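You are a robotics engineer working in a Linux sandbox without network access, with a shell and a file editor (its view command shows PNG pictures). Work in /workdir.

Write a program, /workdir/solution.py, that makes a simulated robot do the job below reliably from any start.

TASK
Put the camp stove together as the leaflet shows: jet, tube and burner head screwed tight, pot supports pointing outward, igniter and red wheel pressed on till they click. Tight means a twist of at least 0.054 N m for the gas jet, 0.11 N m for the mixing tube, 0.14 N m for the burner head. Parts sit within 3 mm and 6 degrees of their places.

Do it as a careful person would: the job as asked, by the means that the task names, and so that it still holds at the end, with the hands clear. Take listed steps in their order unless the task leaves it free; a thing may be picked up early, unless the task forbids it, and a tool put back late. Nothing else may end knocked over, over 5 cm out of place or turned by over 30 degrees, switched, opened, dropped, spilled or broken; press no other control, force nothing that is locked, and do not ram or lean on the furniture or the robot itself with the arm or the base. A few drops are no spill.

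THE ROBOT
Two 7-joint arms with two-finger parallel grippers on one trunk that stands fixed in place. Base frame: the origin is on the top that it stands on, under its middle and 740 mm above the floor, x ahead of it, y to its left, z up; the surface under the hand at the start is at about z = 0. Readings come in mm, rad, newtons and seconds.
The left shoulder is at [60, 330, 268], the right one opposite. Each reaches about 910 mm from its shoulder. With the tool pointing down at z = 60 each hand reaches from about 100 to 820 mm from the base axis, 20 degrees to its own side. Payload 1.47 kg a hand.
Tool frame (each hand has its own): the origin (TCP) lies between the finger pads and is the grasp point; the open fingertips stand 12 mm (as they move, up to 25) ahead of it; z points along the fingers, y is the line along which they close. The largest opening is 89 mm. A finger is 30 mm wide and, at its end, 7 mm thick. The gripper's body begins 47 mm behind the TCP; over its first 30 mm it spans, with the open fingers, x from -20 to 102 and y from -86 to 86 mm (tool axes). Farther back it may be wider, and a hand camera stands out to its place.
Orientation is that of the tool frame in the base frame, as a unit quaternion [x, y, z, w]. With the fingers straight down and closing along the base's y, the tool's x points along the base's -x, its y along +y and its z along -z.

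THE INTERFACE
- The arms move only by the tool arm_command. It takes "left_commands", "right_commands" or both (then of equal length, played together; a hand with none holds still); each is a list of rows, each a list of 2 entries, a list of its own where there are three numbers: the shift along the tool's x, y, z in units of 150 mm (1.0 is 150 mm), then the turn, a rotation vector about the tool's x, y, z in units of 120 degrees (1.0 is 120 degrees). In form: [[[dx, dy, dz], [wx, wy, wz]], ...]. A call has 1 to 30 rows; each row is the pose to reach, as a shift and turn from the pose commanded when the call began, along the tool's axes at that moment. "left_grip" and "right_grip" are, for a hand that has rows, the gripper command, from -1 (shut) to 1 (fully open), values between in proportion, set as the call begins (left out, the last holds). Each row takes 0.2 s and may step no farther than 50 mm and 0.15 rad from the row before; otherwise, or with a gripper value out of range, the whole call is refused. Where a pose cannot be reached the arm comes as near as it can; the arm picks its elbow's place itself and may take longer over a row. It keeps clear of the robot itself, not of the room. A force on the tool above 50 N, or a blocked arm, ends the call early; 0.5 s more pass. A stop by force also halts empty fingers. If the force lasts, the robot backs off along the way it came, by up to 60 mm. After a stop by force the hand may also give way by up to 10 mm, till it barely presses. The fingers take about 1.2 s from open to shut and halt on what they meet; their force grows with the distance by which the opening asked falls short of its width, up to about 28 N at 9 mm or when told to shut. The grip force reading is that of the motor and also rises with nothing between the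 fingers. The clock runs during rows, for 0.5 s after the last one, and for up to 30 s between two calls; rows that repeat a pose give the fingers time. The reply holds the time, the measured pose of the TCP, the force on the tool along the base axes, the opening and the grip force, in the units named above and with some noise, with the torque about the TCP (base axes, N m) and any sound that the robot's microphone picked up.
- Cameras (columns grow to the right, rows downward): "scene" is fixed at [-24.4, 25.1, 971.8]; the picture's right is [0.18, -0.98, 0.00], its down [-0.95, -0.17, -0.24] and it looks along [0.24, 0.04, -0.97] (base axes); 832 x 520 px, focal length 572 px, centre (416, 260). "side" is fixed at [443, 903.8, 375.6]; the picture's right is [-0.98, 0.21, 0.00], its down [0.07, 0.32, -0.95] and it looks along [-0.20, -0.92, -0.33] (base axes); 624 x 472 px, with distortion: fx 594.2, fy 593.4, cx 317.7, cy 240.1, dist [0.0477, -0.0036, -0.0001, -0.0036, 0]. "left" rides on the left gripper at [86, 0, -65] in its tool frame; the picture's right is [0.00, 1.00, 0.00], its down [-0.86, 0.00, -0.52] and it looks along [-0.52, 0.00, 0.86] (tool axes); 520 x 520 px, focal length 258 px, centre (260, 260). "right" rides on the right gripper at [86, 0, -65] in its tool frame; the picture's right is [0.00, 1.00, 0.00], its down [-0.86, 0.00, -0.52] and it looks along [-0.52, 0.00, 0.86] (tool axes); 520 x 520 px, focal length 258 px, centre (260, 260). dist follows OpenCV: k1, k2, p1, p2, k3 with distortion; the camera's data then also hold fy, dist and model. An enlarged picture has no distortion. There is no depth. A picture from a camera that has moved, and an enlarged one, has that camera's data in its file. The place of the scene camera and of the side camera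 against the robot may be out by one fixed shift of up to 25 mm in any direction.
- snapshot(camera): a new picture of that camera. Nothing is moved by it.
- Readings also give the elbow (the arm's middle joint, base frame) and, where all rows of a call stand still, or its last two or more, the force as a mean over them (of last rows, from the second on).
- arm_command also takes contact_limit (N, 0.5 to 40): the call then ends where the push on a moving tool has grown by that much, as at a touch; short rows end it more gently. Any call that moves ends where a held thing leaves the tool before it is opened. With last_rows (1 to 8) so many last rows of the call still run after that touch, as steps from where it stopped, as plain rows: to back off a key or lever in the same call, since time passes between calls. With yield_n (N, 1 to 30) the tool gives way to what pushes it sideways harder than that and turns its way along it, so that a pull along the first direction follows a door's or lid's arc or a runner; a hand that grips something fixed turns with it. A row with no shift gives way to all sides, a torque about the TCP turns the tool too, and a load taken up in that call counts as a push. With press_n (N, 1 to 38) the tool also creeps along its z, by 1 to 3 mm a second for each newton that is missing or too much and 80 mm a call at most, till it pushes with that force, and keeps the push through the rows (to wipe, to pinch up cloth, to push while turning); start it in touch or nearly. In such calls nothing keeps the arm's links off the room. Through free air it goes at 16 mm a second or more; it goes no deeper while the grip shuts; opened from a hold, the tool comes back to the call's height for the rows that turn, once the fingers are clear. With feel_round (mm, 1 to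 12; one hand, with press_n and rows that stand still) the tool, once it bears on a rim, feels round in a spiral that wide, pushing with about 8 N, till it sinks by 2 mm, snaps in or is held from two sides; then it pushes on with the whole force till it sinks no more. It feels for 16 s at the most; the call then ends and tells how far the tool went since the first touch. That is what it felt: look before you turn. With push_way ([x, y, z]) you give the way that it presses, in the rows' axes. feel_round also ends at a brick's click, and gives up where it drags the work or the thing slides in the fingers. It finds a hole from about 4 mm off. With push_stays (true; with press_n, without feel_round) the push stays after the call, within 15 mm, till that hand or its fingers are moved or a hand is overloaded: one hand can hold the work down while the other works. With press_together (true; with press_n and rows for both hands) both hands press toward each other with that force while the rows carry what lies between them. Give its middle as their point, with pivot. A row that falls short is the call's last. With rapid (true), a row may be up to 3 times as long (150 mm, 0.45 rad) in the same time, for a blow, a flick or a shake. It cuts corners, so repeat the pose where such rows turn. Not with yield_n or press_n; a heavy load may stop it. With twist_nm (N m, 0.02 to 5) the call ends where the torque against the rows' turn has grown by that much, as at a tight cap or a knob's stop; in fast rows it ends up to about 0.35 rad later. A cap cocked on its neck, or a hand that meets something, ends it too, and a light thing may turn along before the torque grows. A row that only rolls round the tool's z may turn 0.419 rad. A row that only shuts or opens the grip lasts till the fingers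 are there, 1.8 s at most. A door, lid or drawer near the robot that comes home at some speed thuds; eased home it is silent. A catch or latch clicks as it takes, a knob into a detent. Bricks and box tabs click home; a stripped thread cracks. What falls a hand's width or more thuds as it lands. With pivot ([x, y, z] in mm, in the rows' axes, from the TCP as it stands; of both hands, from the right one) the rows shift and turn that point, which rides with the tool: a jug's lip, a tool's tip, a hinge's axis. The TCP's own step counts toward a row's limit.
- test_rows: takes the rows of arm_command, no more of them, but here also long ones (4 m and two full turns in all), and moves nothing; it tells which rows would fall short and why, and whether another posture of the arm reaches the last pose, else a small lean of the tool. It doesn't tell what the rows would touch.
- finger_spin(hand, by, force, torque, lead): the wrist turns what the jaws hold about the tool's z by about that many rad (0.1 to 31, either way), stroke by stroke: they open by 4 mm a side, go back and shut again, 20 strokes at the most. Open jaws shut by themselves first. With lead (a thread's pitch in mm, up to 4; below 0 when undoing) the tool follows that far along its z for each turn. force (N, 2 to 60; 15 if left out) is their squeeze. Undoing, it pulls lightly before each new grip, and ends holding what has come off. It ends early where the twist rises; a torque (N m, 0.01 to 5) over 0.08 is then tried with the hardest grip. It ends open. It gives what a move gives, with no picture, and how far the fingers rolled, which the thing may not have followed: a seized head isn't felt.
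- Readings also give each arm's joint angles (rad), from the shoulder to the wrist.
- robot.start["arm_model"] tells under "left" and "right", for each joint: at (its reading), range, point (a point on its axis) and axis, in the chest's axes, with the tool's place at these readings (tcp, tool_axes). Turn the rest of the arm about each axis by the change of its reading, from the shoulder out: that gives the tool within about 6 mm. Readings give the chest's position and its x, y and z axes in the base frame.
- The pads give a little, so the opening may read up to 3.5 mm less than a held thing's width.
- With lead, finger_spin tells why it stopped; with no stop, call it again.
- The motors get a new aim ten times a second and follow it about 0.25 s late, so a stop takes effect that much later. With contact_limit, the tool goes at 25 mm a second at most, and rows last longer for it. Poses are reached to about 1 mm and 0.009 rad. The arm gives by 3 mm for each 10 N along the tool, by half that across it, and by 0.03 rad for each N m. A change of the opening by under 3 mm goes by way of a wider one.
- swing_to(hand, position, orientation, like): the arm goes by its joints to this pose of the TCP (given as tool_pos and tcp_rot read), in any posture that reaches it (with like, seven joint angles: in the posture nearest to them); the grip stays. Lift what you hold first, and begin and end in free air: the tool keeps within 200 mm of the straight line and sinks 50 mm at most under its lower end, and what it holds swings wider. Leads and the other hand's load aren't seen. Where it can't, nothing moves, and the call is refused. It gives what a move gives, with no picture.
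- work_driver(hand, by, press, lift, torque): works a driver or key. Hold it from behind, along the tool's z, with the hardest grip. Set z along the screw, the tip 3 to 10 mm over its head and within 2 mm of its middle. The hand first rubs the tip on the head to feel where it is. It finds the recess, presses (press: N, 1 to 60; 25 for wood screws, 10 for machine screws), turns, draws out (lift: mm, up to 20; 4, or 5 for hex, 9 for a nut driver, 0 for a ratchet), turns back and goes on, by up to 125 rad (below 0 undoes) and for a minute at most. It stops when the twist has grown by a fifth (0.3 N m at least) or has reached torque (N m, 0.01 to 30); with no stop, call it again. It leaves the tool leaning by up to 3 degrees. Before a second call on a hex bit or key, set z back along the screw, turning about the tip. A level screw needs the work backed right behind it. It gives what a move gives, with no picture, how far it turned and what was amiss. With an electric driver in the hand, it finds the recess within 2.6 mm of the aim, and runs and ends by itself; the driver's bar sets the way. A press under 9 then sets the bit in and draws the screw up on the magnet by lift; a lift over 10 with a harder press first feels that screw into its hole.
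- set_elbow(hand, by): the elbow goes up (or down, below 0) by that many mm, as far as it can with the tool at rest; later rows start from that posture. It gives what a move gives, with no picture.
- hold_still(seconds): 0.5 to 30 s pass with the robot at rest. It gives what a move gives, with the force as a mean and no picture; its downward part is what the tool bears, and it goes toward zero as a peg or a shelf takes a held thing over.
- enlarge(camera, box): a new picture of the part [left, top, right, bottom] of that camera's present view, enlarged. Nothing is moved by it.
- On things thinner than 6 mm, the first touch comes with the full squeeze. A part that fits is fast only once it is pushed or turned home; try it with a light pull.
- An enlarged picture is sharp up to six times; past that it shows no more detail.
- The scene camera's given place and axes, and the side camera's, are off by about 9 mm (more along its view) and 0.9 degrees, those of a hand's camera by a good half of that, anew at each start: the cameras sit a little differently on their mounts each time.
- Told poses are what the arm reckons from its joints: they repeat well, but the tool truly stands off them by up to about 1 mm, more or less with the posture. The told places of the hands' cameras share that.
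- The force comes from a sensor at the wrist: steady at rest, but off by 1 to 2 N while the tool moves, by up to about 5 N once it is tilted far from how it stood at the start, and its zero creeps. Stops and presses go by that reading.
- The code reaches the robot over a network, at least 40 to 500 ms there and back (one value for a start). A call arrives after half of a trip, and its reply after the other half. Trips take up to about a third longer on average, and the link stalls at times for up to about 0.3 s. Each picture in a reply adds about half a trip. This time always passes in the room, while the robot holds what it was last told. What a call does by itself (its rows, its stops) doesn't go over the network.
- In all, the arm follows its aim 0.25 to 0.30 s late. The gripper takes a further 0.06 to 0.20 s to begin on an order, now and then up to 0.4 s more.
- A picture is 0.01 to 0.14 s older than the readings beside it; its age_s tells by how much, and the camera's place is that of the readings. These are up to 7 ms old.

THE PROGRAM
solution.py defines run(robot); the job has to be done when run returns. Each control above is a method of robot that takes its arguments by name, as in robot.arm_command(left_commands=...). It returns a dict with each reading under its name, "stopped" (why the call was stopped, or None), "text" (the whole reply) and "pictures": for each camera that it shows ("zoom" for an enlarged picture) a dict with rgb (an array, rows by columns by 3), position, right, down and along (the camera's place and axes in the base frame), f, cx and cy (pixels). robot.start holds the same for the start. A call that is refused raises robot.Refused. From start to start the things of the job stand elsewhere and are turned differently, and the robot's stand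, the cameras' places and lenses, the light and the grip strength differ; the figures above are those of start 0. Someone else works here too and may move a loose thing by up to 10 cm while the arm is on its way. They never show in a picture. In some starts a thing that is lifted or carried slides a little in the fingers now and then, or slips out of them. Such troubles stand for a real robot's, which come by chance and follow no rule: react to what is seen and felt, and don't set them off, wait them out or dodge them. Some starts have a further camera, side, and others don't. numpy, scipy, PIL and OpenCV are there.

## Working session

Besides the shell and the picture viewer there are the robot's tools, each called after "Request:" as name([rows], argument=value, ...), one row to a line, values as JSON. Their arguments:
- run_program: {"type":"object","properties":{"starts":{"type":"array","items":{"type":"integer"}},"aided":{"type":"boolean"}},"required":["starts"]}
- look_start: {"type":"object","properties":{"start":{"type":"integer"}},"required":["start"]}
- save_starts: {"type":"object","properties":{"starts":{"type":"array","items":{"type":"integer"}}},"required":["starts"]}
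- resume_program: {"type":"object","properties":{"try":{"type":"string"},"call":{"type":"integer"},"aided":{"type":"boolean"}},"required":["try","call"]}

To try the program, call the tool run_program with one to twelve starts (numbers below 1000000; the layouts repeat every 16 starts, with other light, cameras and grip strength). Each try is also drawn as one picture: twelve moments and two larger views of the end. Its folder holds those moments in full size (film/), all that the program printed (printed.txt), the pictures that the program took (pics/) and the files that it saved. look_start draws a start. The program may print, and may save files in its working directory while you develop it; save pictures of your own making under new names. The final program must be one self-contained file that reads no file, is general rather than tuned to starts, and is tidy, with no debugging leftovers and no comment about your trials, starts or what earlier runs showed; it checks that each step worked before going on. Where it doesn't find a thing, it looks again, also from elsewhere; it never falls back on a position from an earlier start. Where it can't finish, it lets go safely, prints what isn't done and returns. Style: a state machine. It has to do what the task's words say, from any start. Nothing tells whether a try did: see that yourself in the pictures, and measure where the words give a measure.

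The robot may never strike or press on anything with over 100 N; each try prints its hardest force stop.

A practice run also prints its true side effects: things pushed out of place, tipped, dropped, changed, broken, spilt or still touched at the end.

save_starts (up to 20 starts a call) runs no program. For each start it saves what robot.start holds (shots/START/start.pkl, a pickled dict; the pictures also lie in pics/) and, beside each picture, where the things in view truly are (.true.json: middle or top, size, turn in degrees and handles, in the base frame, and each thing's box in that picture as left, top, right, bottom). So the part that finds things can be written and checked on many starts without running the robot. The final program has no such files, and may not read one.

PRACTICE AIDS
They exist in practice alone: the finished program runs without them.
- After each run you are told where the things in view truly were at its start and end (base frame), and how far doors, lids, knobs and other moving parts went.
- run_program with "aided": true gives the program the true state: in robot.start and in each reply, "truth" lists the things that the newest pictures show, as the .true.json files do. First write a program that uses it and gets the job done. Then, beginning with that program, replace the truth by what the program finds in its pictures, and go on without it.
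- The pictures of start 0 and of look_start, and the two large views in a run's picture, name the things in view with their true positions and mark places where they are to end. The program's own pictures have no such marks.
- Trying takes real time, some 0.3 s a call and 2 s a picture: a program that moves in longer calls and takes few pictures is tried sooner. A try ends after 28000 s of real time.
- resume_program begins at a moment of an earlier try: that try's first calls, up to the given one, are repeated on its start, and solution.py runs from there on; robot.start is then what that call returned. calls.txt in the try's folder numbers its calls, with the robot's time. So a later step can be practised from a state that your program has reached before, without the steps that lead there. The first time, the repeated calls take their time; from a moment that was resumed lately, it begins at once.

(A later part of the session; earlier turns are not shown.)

View /tmp/a.png

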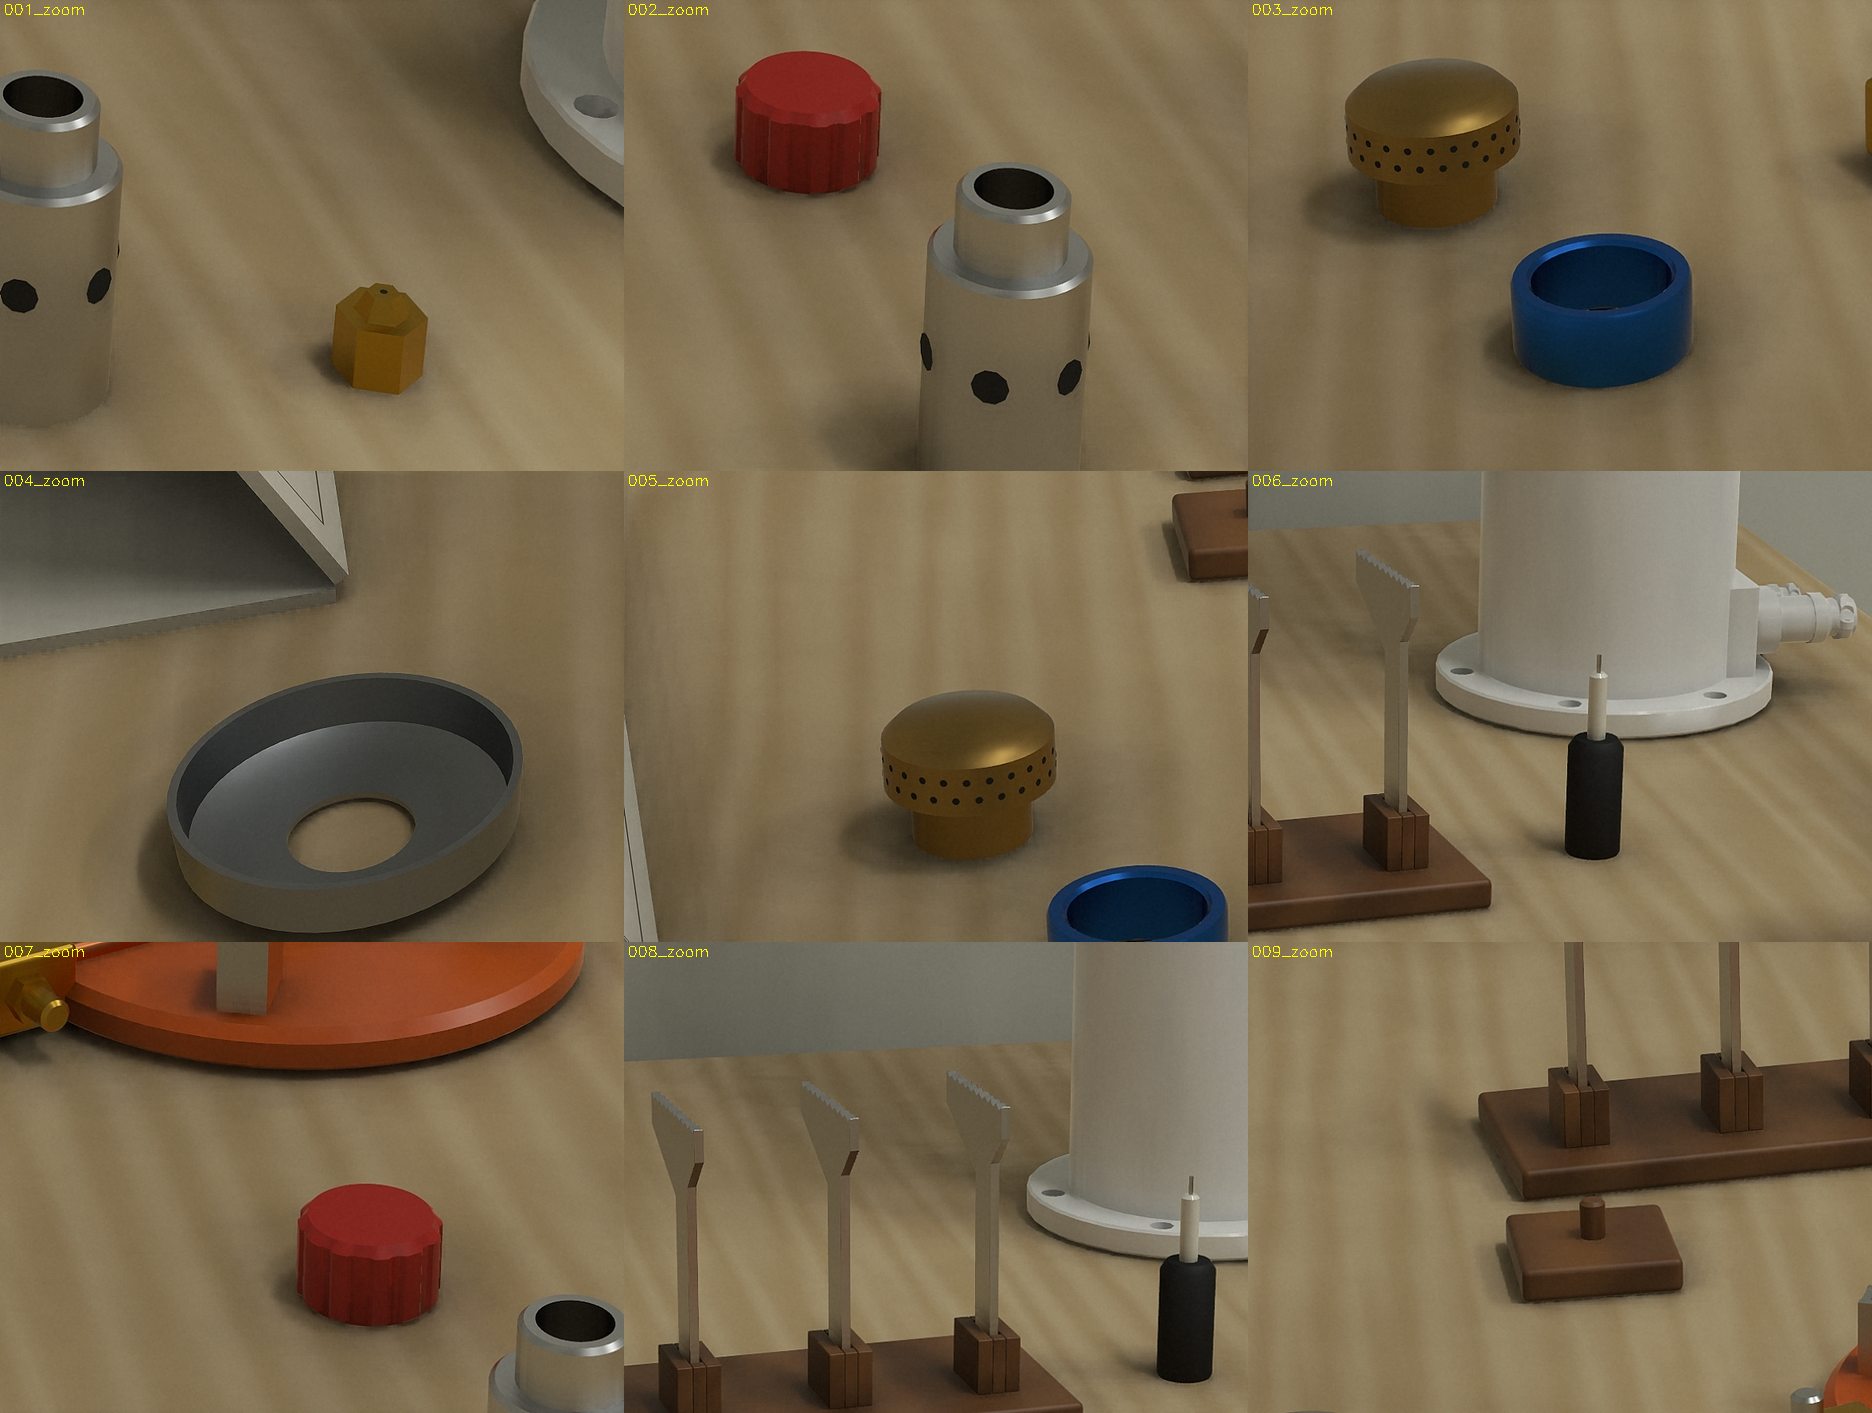

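View /tmp/b.png

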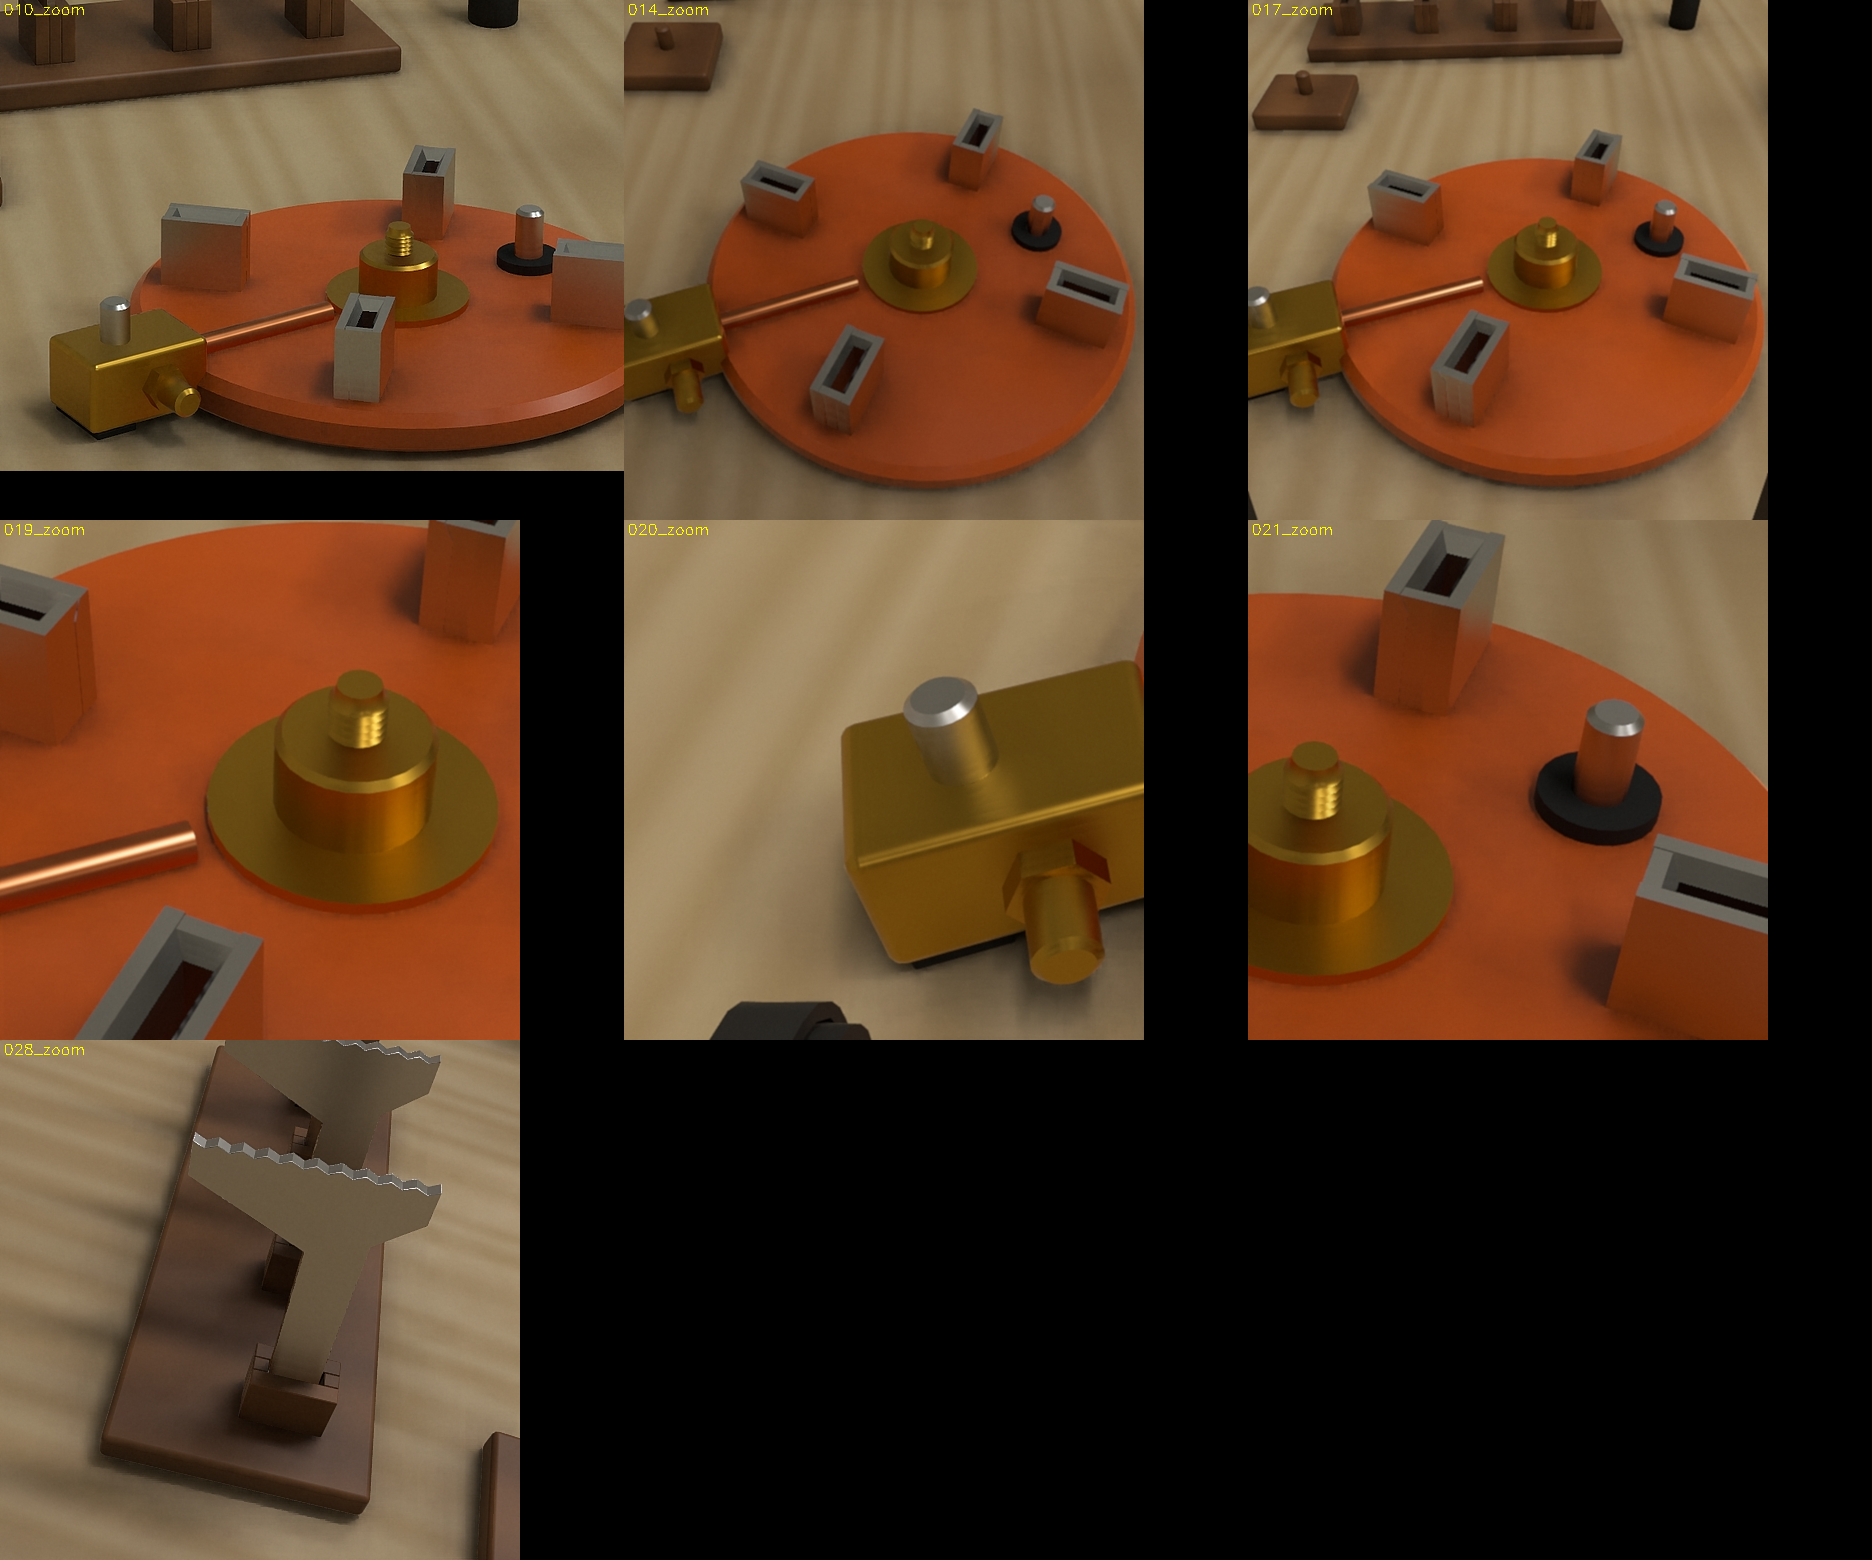

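```bash
cd /workdir; P=runs/003_start0/pics; for i in 001_zoom 002_zoom 018_left 019_zoom 020_zoom; do cat $P/$i.json; echo; done; cat runs/003_start0/calls.txt | tail -3; ls -la --time-style=full-iso runs/003_start0 runs/003_start0/pics | head -30
```

```text
{"position": [443.0, 903.8, 375.6], "right": [-0.9771, 0.2126, 0.0], "down": [0.0691, 0.3177, -0.9457], "along": [-0.2011, -0.924, -0.3252], "f": 3575.6, "cx": -458.4, "cy": -675.8, "age_s": 0.052}
{"position": [443.0, 903.8, 375.6], "right": [-0.9771, 0.2126, 0.0], "down": [0.0691, 0.3177, -0.9457], "along": [-0.2011, -0.924, -0.3252], "f": 3563.0, "cx": -109.5, "cy": -580.9, "age_s": 0.079}
{"position": [239.2, 259.1, 160.9], "right": [-1.0, 0.005, 0.0027], "down": [0.0013, 0.6694, -0.7429], "along": [-0.0055, -0.7429, -0.6694], "f": 257.7, "cx": 260.0, "cy": 260.0, "age_s": 0.024}
{"position": [239.2, 259.2, 160.9], "right": [-1.0, 0.0051, 0.0027], "down": [0.0014, 0.6695, -0.7428], "along": [-0.0056, -0.7428, -0.6695], "f": 1540.5, "cx": 263.0, "cy": 257.0, "age_s": 0.031}
{"position": [239.2, 259.2, 160.9], "right": [-1.0, 0.0052, 0.0027], "down": [0.0014, 0.6696, -0.7428], "along": [-0.0056, -0.7427, -0.6695], "f": 1540.5, "cx": 962.3, "cy": 86.7, "age_s": 0.048}
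23 19.3 s arm_command
24 19.4 s snapshot
25 19.5 s enlarge
runs/003_start0:
total 1168
drwxr-xr-x 4 agent agent    4096 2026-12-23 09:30:22.523703619 +0000 .
drwxr-xr-x 4 agent agent    4096 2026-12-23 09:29:30.639702015 +0000 ..
-rw-r--r-- 1 agent agent     445 1970-01-01 00:00:00.000000000 +0000 calls.txt
drwxr-xr-x 2 agent agent    4096 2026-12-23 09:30:22.515703619 +0000 film
-rw-r--r-- 1 agent agent 1165265 1970-01-01 00:00:00.000000000 +0000 film.png
drwxr-xr-x 2 agent agent    4096 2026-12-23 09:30:04.154440631 +0000 pics
-rw-r--r-- 1 agent agent     803 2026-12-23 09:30:02.143890429 +0000 printed.txt
-rw-r--r-- 1 agent agent    3280 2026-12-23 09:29:30.647686171 +0000 solution.py

runs/003_start0/pics:
total 8112
drwxr-xr-x 2 agent agent   4096 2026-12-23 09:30:04.154440631 +0000 .
drwxr-xr-x 4 agent agent   4096 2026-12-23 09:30:22.523703619 +0000 ..
-rw-r--r-- 1 agent agent    192 1970-01-01 00:00:00.000000000 +0000 000_left.json
-rw-r--r-- 1 agent agent 320906 1970-01-01 00:00:00.000000000 +0000 000_left.png
-rw-r--r-- 1 agent agent    193 1970-01-01 00:00:00.000000000 +0000 000_right.json
-rw-r--r-- 1 agent agent 336167 1970-01-01 00:00:00.000000000 +0000 000_right.png
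-rw-r--r-- 1 agent agent    193 1970-01-01 00:00:00.000000000 +0000 000_scene.json
-rw-r--r-- 1 agent agent 566676 1970-01-01 00:00:00.000000000 +0000 000_scene.png
-rw-r--r-- 1 agent agent    274 1970-01-01 00:00:00.000000000 +0000 000_side.json
-rw-r--r-- 1 agent agent 404769 1970-01-01 00:00:00.000000000 +0000 000_side.png
-rw-r--r-- 1 agent agent    197 1970-01-01 00:00:00.000000000 +0000 001_zoom.json
-rw-r--r-- 1 agent agent 349098 1970-01-01 00:00:00.000000000 +0000 001_zoom.png
-rw-r--r-- 1 agent agent    197 1970-01-01 00:00:00.000000000 +0000 002_zoom.json
-rw-r--r-- 1 agent agent 347415 1970-01-01 00:00:00.000000000 +0000 002_zoom.png
-rw-r--r-- 1 agent agent    196 1970-01-01 00:00:00.000000000 +0000 003_zoom.json
-rw-r--r-- 1 agent agent 347368 1970-01-01 00:00:00.000000000 +0000 003_zoom.png
-rw-r--r-- 1 agent agent    197 1970-01-01 00:00:00.000000000 +0000 004_zoom.json
```

```bash
cd /workdir; cat > dev/geo.py <<'E'
import math

import cv2
import numpy as np
from scipy.spatial.transform import Rotation

UP = np.array([0.0, 0.0, 1.0])


def unit(v):
    v = np.asarray(v, float)
    return v / np.maximum(np.linalg.norm(v, axis=-1, keepdims=True), 1e-12)


def wrap(angle):
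    return (angle + math.pi) % math.tau - math.pi


def heading(angle):
    return np.array([math.cos(angle), math.sin(angle), 0.0])


def bearing(v):
    return math.atan2(v[1], v[0])


class Pose:
    def __init__(self, p=(0, 0, 0), R=None):
        self.p = np.array(p, float)
        self.R = np.eye(3) if R is None else np.array(R, float)

    @staticmethod
    def flat(x, y, z=0.0, yaw=0.0):
        return Pose((x, y, z), Rotation.from_rotvec(UP * yaw).as_matrix())

    @staticmethod
    def step(v):
        return Pose(v[:3], Rotation.from_rotvec(v[3:]).as_matrix())

    def __matmul__(self, other):
        return Pose(self.R @ other.p + self.p, self.R @ other.R)

    def __call__(self, points):
        return np.asarray(points, float) @ self.R.T + self.p

    def inverse(self):
        return Pose(-self.R.T @ self.p, self.R.T)

    def moved(self, shift):
        return Pose(self.p + shift, self.R)

    def vector(self):
        return np.r_[self.p, Rotation.from_matrix(self.R).as_rotvec()]

    @property
    def yaw(self):
        return bearing(self.R[:, 0])


class Lathe:
    def __init__(self, profile, at=(0, 0), smooth=()):
        self.profile = np.array(profile, float)
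        self.at = np.array([at[0], at[1], 0.0])
        self.creases = [k for k, (r, _) in enumerate(profile) if r > 0 and k not in smooth]

    def edges(self, eye, gap):
        eye = eye - self.at
        points, tangents = [], []
        for r, z in self.profile[self.creases]:
            a = np.linspace(0, math.tau, max(16, int(math.tau * r / gap)), endpoint=False)
            points.append(np.c_[r * np.cos(a), r * np.sin(a), np.full_like(a, z)])
            tangents.append(np.c_[-np.sin(a), np.cos(a), np.zeros_like(a)])
        for (r0, z0), (r1, z1) in zip(self.profile, self.profile[1:]):
            if abs(z1 - z0) < 0.3:
                continue
            cos = (r0 + (r1 - r0) * (eye[2] - z0) / (z1 - z0)) / max(math.hypot(eye[0], eye[1]), 1e-6)
            if abs(cos) >= 1:
                continue
            n = max(1, int(math.hypot(r1 - r0, z1 - z0) / gap))
            t = (np.arange(n)[:, None] + 0.5) / n
            for side in (-1, 1):
                out = heading(bearing(eye) + side * math.acos(cos))
                along = out * (r1 - r0) + UP * (z1 - z0)
                points.append(out * r0 + UP * z0 + t * along)
                tangents.append(np.tile(unit(along), (n, 1)))
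        return np.vstack(points) + self.at, np.vstack(tangents)

    def hides(self, points, eye):
        p, d = points - self.at, unit(eye - points)
        hidden = np.zeros(len(p), bool)
        with np.errstate(all="ignore"):
            for (r0, z0), (r1, z1) in zip(self.profile, self.profile[1:]):
                if abs(z1 - z0) < 1e-6:
                    t = (z0 - p[:, 2]) / d[:, 2]
                    r = np.hypot(p[:, 0] + t * d[:, 0], p[:, 1] + t * d[:, 1])
                    hidden |= (t > 0.3) & (r > min(r0, r1)) & (r < max(r0, r1))
                    continue
                slope = (r1 - r0) / (z1 - z0)
                r, grow = r0 + slope * (p[:, 2] - z0), slope * d[:, 2]
                a = d[:, 0] ** 2 + d[:, 1] ** 2 - grow ** 2
                b = p[:, 0] * d[:, 0] + p[:, 1] * d[:, 1] - r * grow
                root = np.sqrt(b * b - a * (p[:, 0] ** 2 + p[:, 1] ** 2 - r * r))
                for t in ((-b - root) / a, (-b + root) / a):
                    z = p[:, 2] + t * d[:, 2]
                    hidden |= (t > 0.3) & (z > min(z0, z1)) & (z < max(z0, z1))
        return hidden


class Block:
    """A convex solid between two matching polygons."""

    def __init__(self, bottom, top, pose=None, lines=None):
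        pose = pose or Pose()
        low, high = pose(bottom), pose(top)
        self.corners = np.vstack([low, high])
        nxt = np.roll(np.arange(len(low)), -1)
        self.lines = (np.concatenate([np.stack(pair, 1) for pair in ((low, low[nxt]), (high, high[nxt]), (low, high))])
                      if lines is None else pose(np.reshape(lines, (-1, 2, 3))))
        cap = np.cross(low[1] - low[0], low[2] - low[1])
        self.normals = unit(np.vstack([np.cross(low[nxt] - low, high - low), cap, cap]))
        anchors = np.vstack([low, low[0], high[0]])
        self.normals *= np.sign(np.sum(self.normals * (anchors - self.corners.mean(0)), 1))[:, None]
        self.offsets = np.sum(self.normals * anchors, 1)

    def edges(self, eye, gap):
        points, tangents = [np.zeros((0, 3))], [np.zeros((0, 3))]
        for a, b in self.lines:
            n = max(1, int(np.linalg.norm(b - a) / gap))
            points.append(a + (np.arange(n)[:, None] + 0.5) / n * (b - a))
            tangents.append(np.tile(unit(b - a), (n, 1)))
        return np.vstack(points), np.vstack(tangents)

    def hides(self, points, eye):
        rate = unit(eye - points) @ self.normals.T
        rate[np.abs(rate) < 1e-9] = 1e-9
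        t = (self.offsets - 0.02 - points @ self.normals.T) / rate
        enter = np.where(rate < 0, t, 0).max(1).clip(0)
        leave = np.where(rate > 0, t, np.inf).min(1)
        return leave > enter + 0.1


def rectangle(x0, x1, y0, y1, z):
    return [(x0, y0, z), (x1, y0, z), (x1, y1, z), (x0, y1, z)]


def ring_of(corners):
    return [(a, b) for a, b in zip(corners, corners[1:] + corners[:1])]


def box(x0, x1, y0, y1, z0, z1, pose=None, lines=None):
    return Block(rectangle(x0, x1, y0, y1, z0), rectangle(x0, x1, y0, y1, z1), pose, lines)


class View:
    def __init__(self, rgb, camera, f, cx, cy):
        self.rgb, self.camera, self.f = rgb, camera, f
        self.centre = np.array([cx, cy]) - 0.5
        self.size = np.array(rgb.shape[1::-1])
        self.tone = cv2.GaussianBlur(np.sqrt(rgb.astype(np.float32) / 255), (0, 0), 0.9)

    def project(self, points):
        local = (np.asarray(points, float) - self.camera.p) @ self.camera.R
        return self.centre + self.f * local[..., :2] / np.maximum(local[..., 2:], 1e-3)

    def on_plane(self, pixels, z):
        xy = (np.asarray(pixels, float) - self.centre) / self.f
        rays = np.concatenate([xy, np.ones_like(xy[..., :1])], -1) @ self.camera.R.T
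        return self.camera.p + rays * (z - self.camera.p[2]) / np.minimum(rays[..., 2:], -1e-3)

    def scale(self, point):
        return self.f / max((point - self.camera.p) @ self.camera.R[:, 2], 1.0)

    def contains(self, pixels, margin=0):
        return np.all((pixels > margin) & (pixels < self.size - 1 - margin), -1)


def sample(image, pixels):
    flat = pixels.reshape(-1, pixels.shape[-2], 2).astype(np.float32)
    out = cv2.remap(image, flat, None, cv2.INTER_LINEAR, borderMode=cv2.BORDER_REPLICATE)
    return out.reshape(pixels.shape[:-1] + image.shape[2:])
E
cat > dev/dv.py <<'E'
import sys,json,pickle,glob,os
sys.path.insert(0,'/workdir/dev')
from geo import *
from scipy.optimize import least_squares
np.set_printoptions(precision=2,suppress=True,linewidth=200)
def load(f):
    f=f.replace('.png','')
    j=json.load(open(f+'.json')); rgb=cv2.imread(f+'.png')[...,::-1].copy()
    R=Rotation.from_matrix(np.c_[j['right'],j['down'],j['along']]).as_matrix()
    return View(rgb,Pose(j['position'],R),j['f'],j['cx'],j['cy'])
def alledges(model,eye,gap):
    e=[s.edges(eye,gap) for s in model]
    return np.vstack([a for a,b in e]),np.vstack([b for a,b in e])
def vis(model,P,eye):
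    h=np.zeros(len(P),bool)
    for s in model: h|=s.hides(P,eye)
    return ~h
def overlay(v,model,pose,sc=2,gap=0.7,im=None):
    eye=pose.inverse()(v.camera.p)
    P,T=alledges(model,eye,gap); P=P[vis(model,P,eye)]
    if im is None: im=cv2.resize(np.clip(v.rgb[...,::-1]*1.4,0,255).astype(np.uint8),None,fx=sc,fy=sc,interpolation=cv2.INTER_CUBIC)
    for u in (v.project(pose(P))+.5)*sc-.5:
        if abs(u).max()<1e4: cv2.circle(im,(int(round(u[0])),int(round(u[1]))),0 if sc<2 else 1,(0,255,0),-1)
    return im
def match(v,P,T,W,sig=None):
    u=v.project(P); t=unit(v.project(P+T*.1)-u); n=np.c_[-t[:,1],t[:,0]]
    s=np.arange(-W-1,W+2)
    prof=sum(sample(v.tone,u[:,None]+s[None,:,None]*n[:,None]+k*t[:,None]) for k in(-2,0,2))/3
    g=np.linalg.norm(prof[:,2:]-prof[:,:-2],axis=2)/2
    pk=np.zeros_like(g); m=(g[:,1:-1]>=g[:,:-2])&(g[:,1:-1]>g[:,2:])
    pk[:,1:-1]=np.where(m,g[:,1:-1],0)
    sc=np.minimum(pk,0.03)*np.exp(-.5*(s[1:-1]/(W*.6))**2)
    k=sc.argmax(1).clip(1,g.shape[1]-2); i=np.arange(len(P))
    a,b,c=g[i,k-1],g[i,k],g[i,k+1]
    off=s[1:-1][k]+np.clip(.5*(a-c)/np.minimum(a-2*b+c,-1e-9),-.5,.5)
    w=np.clip((pk[i,k]-.004)/.01,0,1)*v.contains(u,3)
    return u+n*off[:,None],n,w
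def shapefit(build,prm,free,views,poses,Ws=(12,8,5,4,3,3),gap=0.8,dof=(0,1,2,3,4,5),shared=None,prior=1.0,verbose=True):
    "poses: per view object pose; shared: index list mapping views->pose index"
    prm=dict(prm); shared=shared or list(range(len(views))); poses=list(poses); nf=len(free); nd=len(dof)
    p00=np.array([prm[k] for k in free],float)
    for W in Ws:
        model=build(prm); data=[]
        for v,k in zip(views,shared):
            eye=poses[k].inverse()(v.camera.p); P,T=alledges(model,eye,gap); ok=vis(model,P,eye)
            u,n,w=match(v,poses[k](P[ok]),T[ok]@poses[k].R.T,W); data.append((eye,ok,u,n,w,P))
        def res(x,D=None):
            out=[]
            for i,(v,k,(eye,ok,u,n,w,P)) in enumerate(zip(views,shared,data)):
                d=np.zeros(6); d[list(dof)]=x[nf+k*nd:nf+k*nd+nd]; d[3:]/=50
                Q=P[ok]+(D[i]@x[:nf] if nf else 0)
                out.append(w*np.sum((v.project((poses[k]@Pose.step(d))(Q))-u)*n,1))
            out.append((x[:nf]+np.array([prm[k] for k in free])-p00)*prior); out.append(x[nf:]*.3)
            return np.concatenate(out)
        D=[]
        ms=[]
        for f in free:
            q=dict(prm); q[f]+=1e-6; ms.append(build(q))
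        for (eye,ok,u,n,w,P) in data:
            cols=[]
            for m in ms:
                Q=alledges(m,eye,gap)[0]
                cols.append((Q-P)[ok]/1e-6 if len(Q)==len(P) else np.zeros((ok.sum(),3)))
            D.append(np.stack(cols,-1) if nf else None)
        r=least_squares(res,np.zeros(nf+nd*len(poses)),args=(D,),loss='cauchy',f_scale=max(.7,W/4))
        for i,f in enumerate(free): prm[f]+=r.x[i]
        for k in range(len(poses)):
            d=np.zeros(6); d[list(dof)]=r.x[nf+k*nd:nf+k*nd+nd]; d[3:]/=50; poses[k]=poses[k]@Pose.step(d)
    if verbose: print('med',np.median(np.abs(r.fun[r.fun!=0])),{k:round(float(prm[k]),2) for k in free})
    return prm,poses
def grid(ims,cols):
    H=max(i.shape[0] for i in ims); W=max(i.shape[1] for i in ims); rows=(len(ims)+cols-1)//cols
    m=np.zeros((H*rows,W*cols,3),np.uint8)
    for k,i in enumerate(ims): m[k//cols*H:k//cols*H+i.shape[0],k%cols*W:k%cols*W+i.shape[1]]=i
    return m
E
cat > dev/fitbase.py <<'E'
from dv import *
prm=dict(R=75.001,z0=3.001,z1=9.501,Rt=72.001,zt=12.001,fr=21.001,fz=13.001,br=11.001,bz=26.001,bc=1.001,sr=4.001,sz=34.001,sc=.801,
 s0=44.001,s1=68.001,sw=5.501,sh=32.001,i0=2.001,iw=2.001,ix=-45.001,ir=8.501,iz=15.001,pr=4.001,pz=31.001,vx=94.001,vz=34.001,v0=72.001,v1=106.001,vw=12.001,vh=22.001,vr=4.001)
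def build(q):
    g=type('o',(),q)
    m=[Lathe([(0,g.z0),(g.R,g.z0),(g.R,g.z1),(g.Rt,g.zt),(0,g.zt)]),
       Lathe([(g.fr,g.zt),(g.fr,g.fz),(g.br,g.fz),(g.br,g.bz-g.bc),(g.br-g.bc,g.bz),(g.sr,g.bz),(g.sr,g.sz-g.sc),(g.sr-g.sc,g.sz),(0,g.sz)],smooth=(0,)),
       Lathe([(g.ir,g.zt),(g.ir,g.iz),(g.pr,g.iz),(g.pr,g.pz-g.sc),(g.pr-g.sc,g.pz),(0,g.pz)],at=(g.ix,0)),
       Lathe([(g.vr,g.vh),(g.vr,g.vz-g.sc),(g.vr-g.sc,g.vz),(0,g.vz)],at=(g.vx,0)),
       box(g.v0,g.v1,-g.vw,g.vw,3,g.vh)]
    for k in range(4):
        p=Pose.flat(0,0,0,math.pi/4+k*math.pi/2)
        m.append(box(g.s0,g.s1,-g.sw,g.sw,g.zt,g.sh,p))
        m.append(box(g.s0+1,g.s1-1,-1,1,g.zt,g.zt+1,p,lines=ring_of(rectangle(g.s0+g.i0,g.s1-g.i0,-g.sw+g.iw,g.sw-g.iw,g.sh))))
    return m
if __name__=='__main__':
    V=[load('runs/002_start0/pics/017_zoom')]+[load('runs/003_start0/pics/%03d_zoom'%k) for k in(14,17,19,20,21,10)]
    p=Pose.flat(223.4,98.7,0,math.radians(20))
    cv2.imwrite('/tmp/a.png',grid([overlay(v,build(prm),p,1) for v in V],4))
E
python3 dev/fitbase.py
```

```text
(no output)
```

View /tmp/a.png

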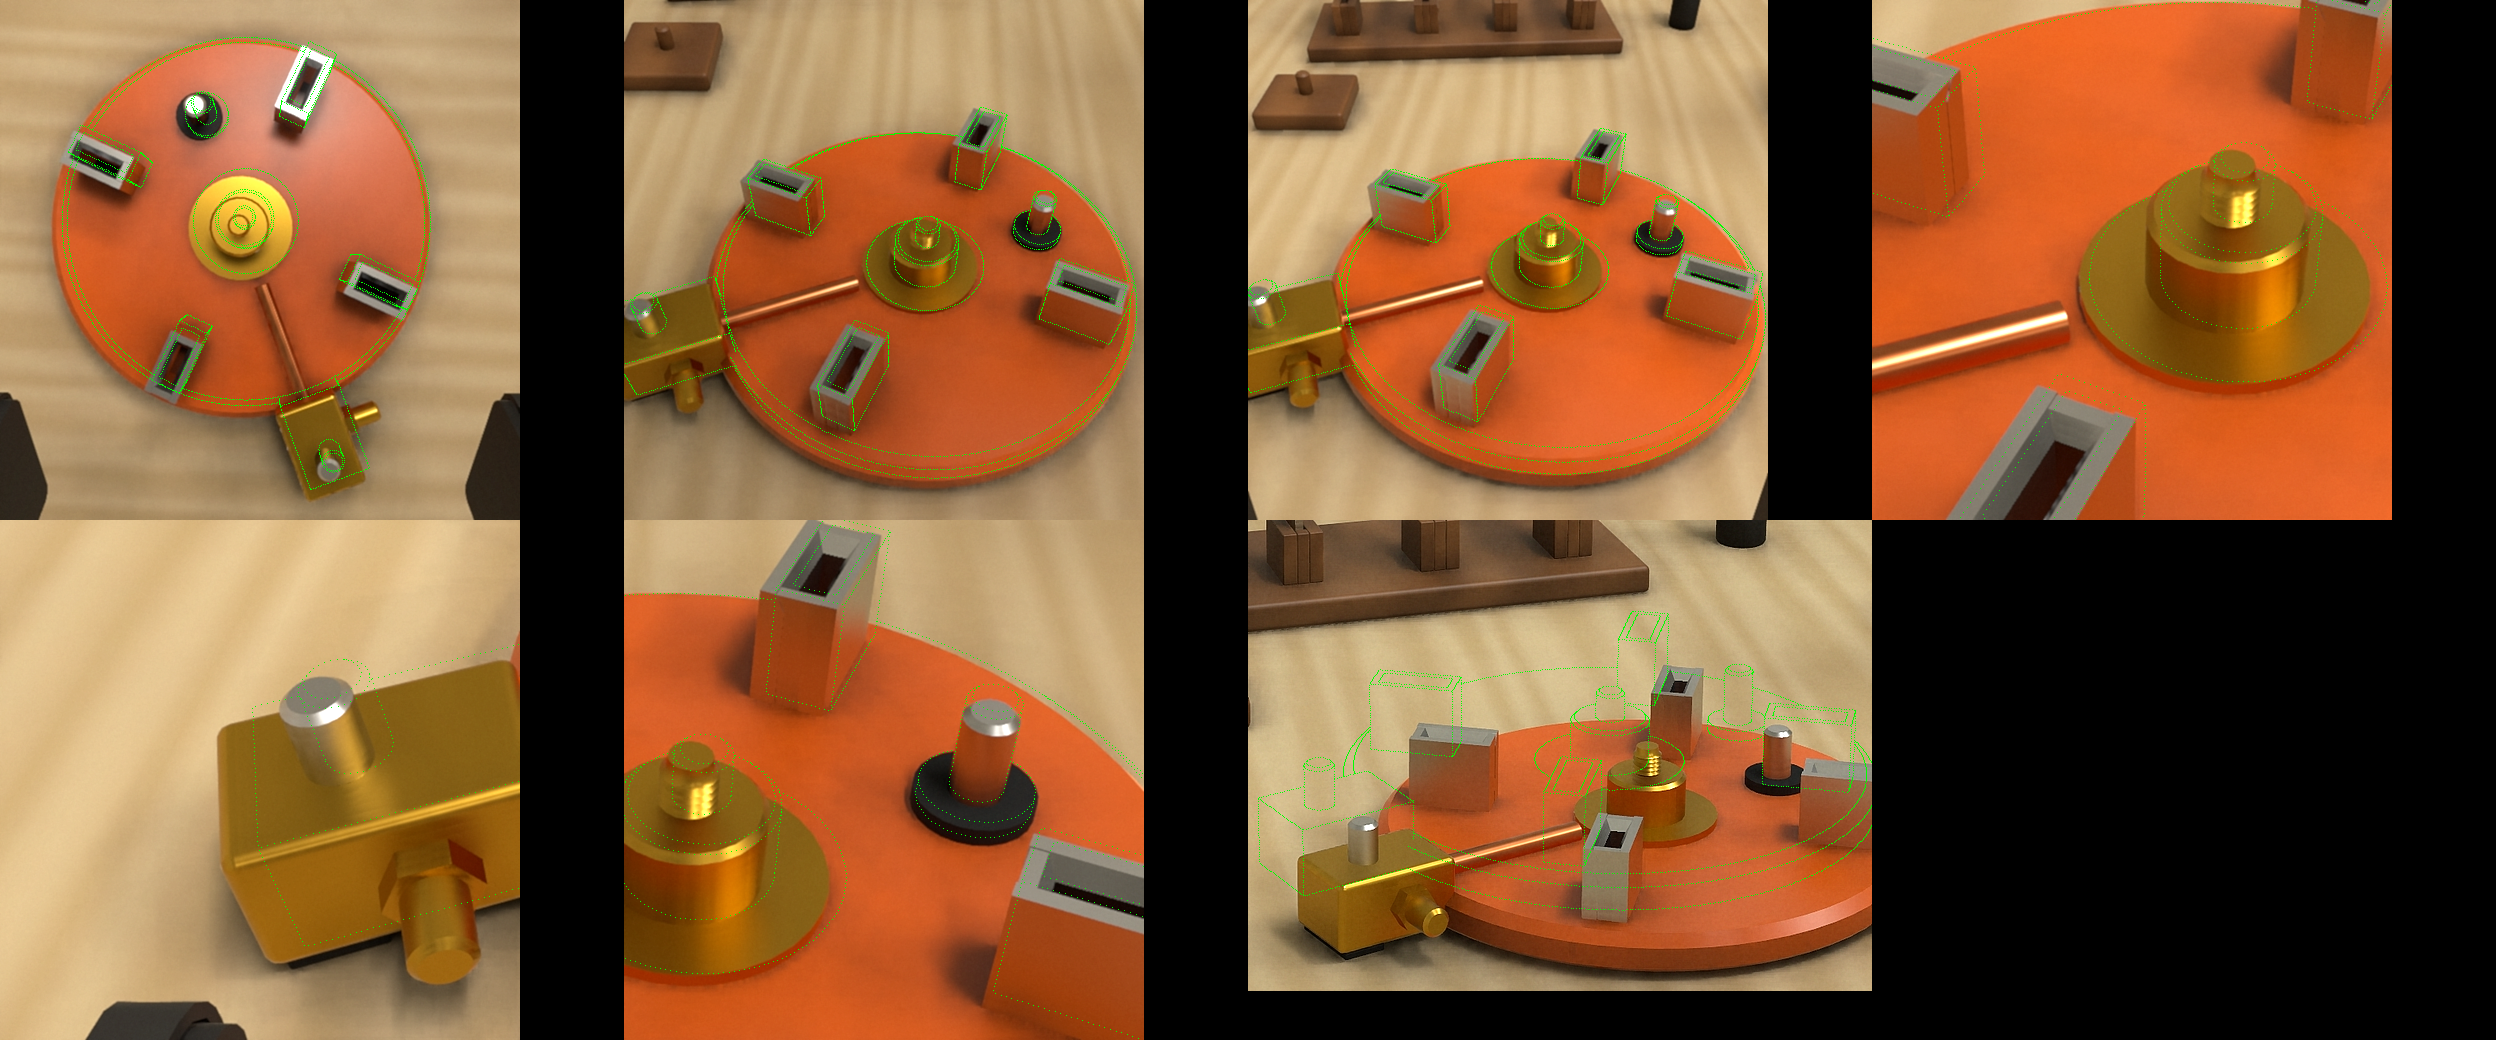

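```bash
cd /workdir; cat > dev/fitbase2.py <<'E'
from fitbase import *
V=[load('runs/002_start0/pics/017_zoom')]+[load('runs/003_start0/pics/%03d_zoom'%k) for k in(14,17,19,20,21,10)]
p=Pose.flat(223.4,98.7,0,math.radians(20))
def shift(v,P,uv,p):
    P=p(P); d=(np.array(uv)-v.project(P))/v.scale(P); return p.moved(v.camera.R[:,:2]@d)
poses=[shift(V[0],(0,0,34),(238,225),p),p,shift(V[3],(0,0,34),(360,165),p),shift(V[6],(0,0,34),(400,227),p)]
poses[1]=poses[2]
sh=[0,1,2,2,2,2,3]
prm.update(s0=45.001,s1=69.001,vx=95.001,v1=107.001,br=11.501,iz=14.501,pz=30.001,sz=33.501)
prm,poses=shapefit(build,prm,[],V,poses,Ws=(14,10,7,5),shared=sh)
free=[k for k in prm if k not in('R','z0')]
prm,poses=shapefit(build,prm,free,V,poses,Ws=(8,6,5,4,3,3),shared=sh)
for q in poses: print(q.p,np.degrees(q.vector()[3:]))
cv2.imwrite('/tmp/a.png',grid([overlay(v,build(prm),poses[k],1,gap=.5) for v,k in zip(V,sh)][:1]+[overlay(v,build(prm),poses[k],1,gap=.5) for v,k in zip(V,sh)][2:],3))
E
time python3 dev/fitbase2.py
```

```text
med 1.0346908187377704 {}
med 0.20988724554801988 {'z1': 9.23, 'Rt': 72.08, 'zt': 12.41, 'fr': 20.03, 'fz': 14.36, 'br': 10.97, 'bz': 26.41, 'bc': 1.04, 'sr': 3.45, 'sz': 34.42, 'sc': 0.51, 's0': 43.55, 's1': 66.6, 'sw': 6.1, 'sh': 32.43, 'i0': 2.56, 'iw': 2.63, 'ix': -46.12, 'ir': 8.94, 'iz': 15.33, 'pr': 3.98, 'pz': 28.99, 'vx': 92.77, 'vz': 33.54, 'v0': 70.84, 'v1': 104.97, 'vw': 11.66, 'vh': 21.46, 'vr': 3.42}
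[226.66  96.8    5.73] [-0.17  0.34 20.12]
[225.76 102.87   3.04] [-0.27 -0.32 20.35]
[225.77 103.13   2.07] [-0.36 -0.33 20.4 ]
[215.95 110.63 -12.92] [ 0.2  -0.47 20.21]
real	0m25.809s
user	0m39.804s
sys	0m0.413s
```

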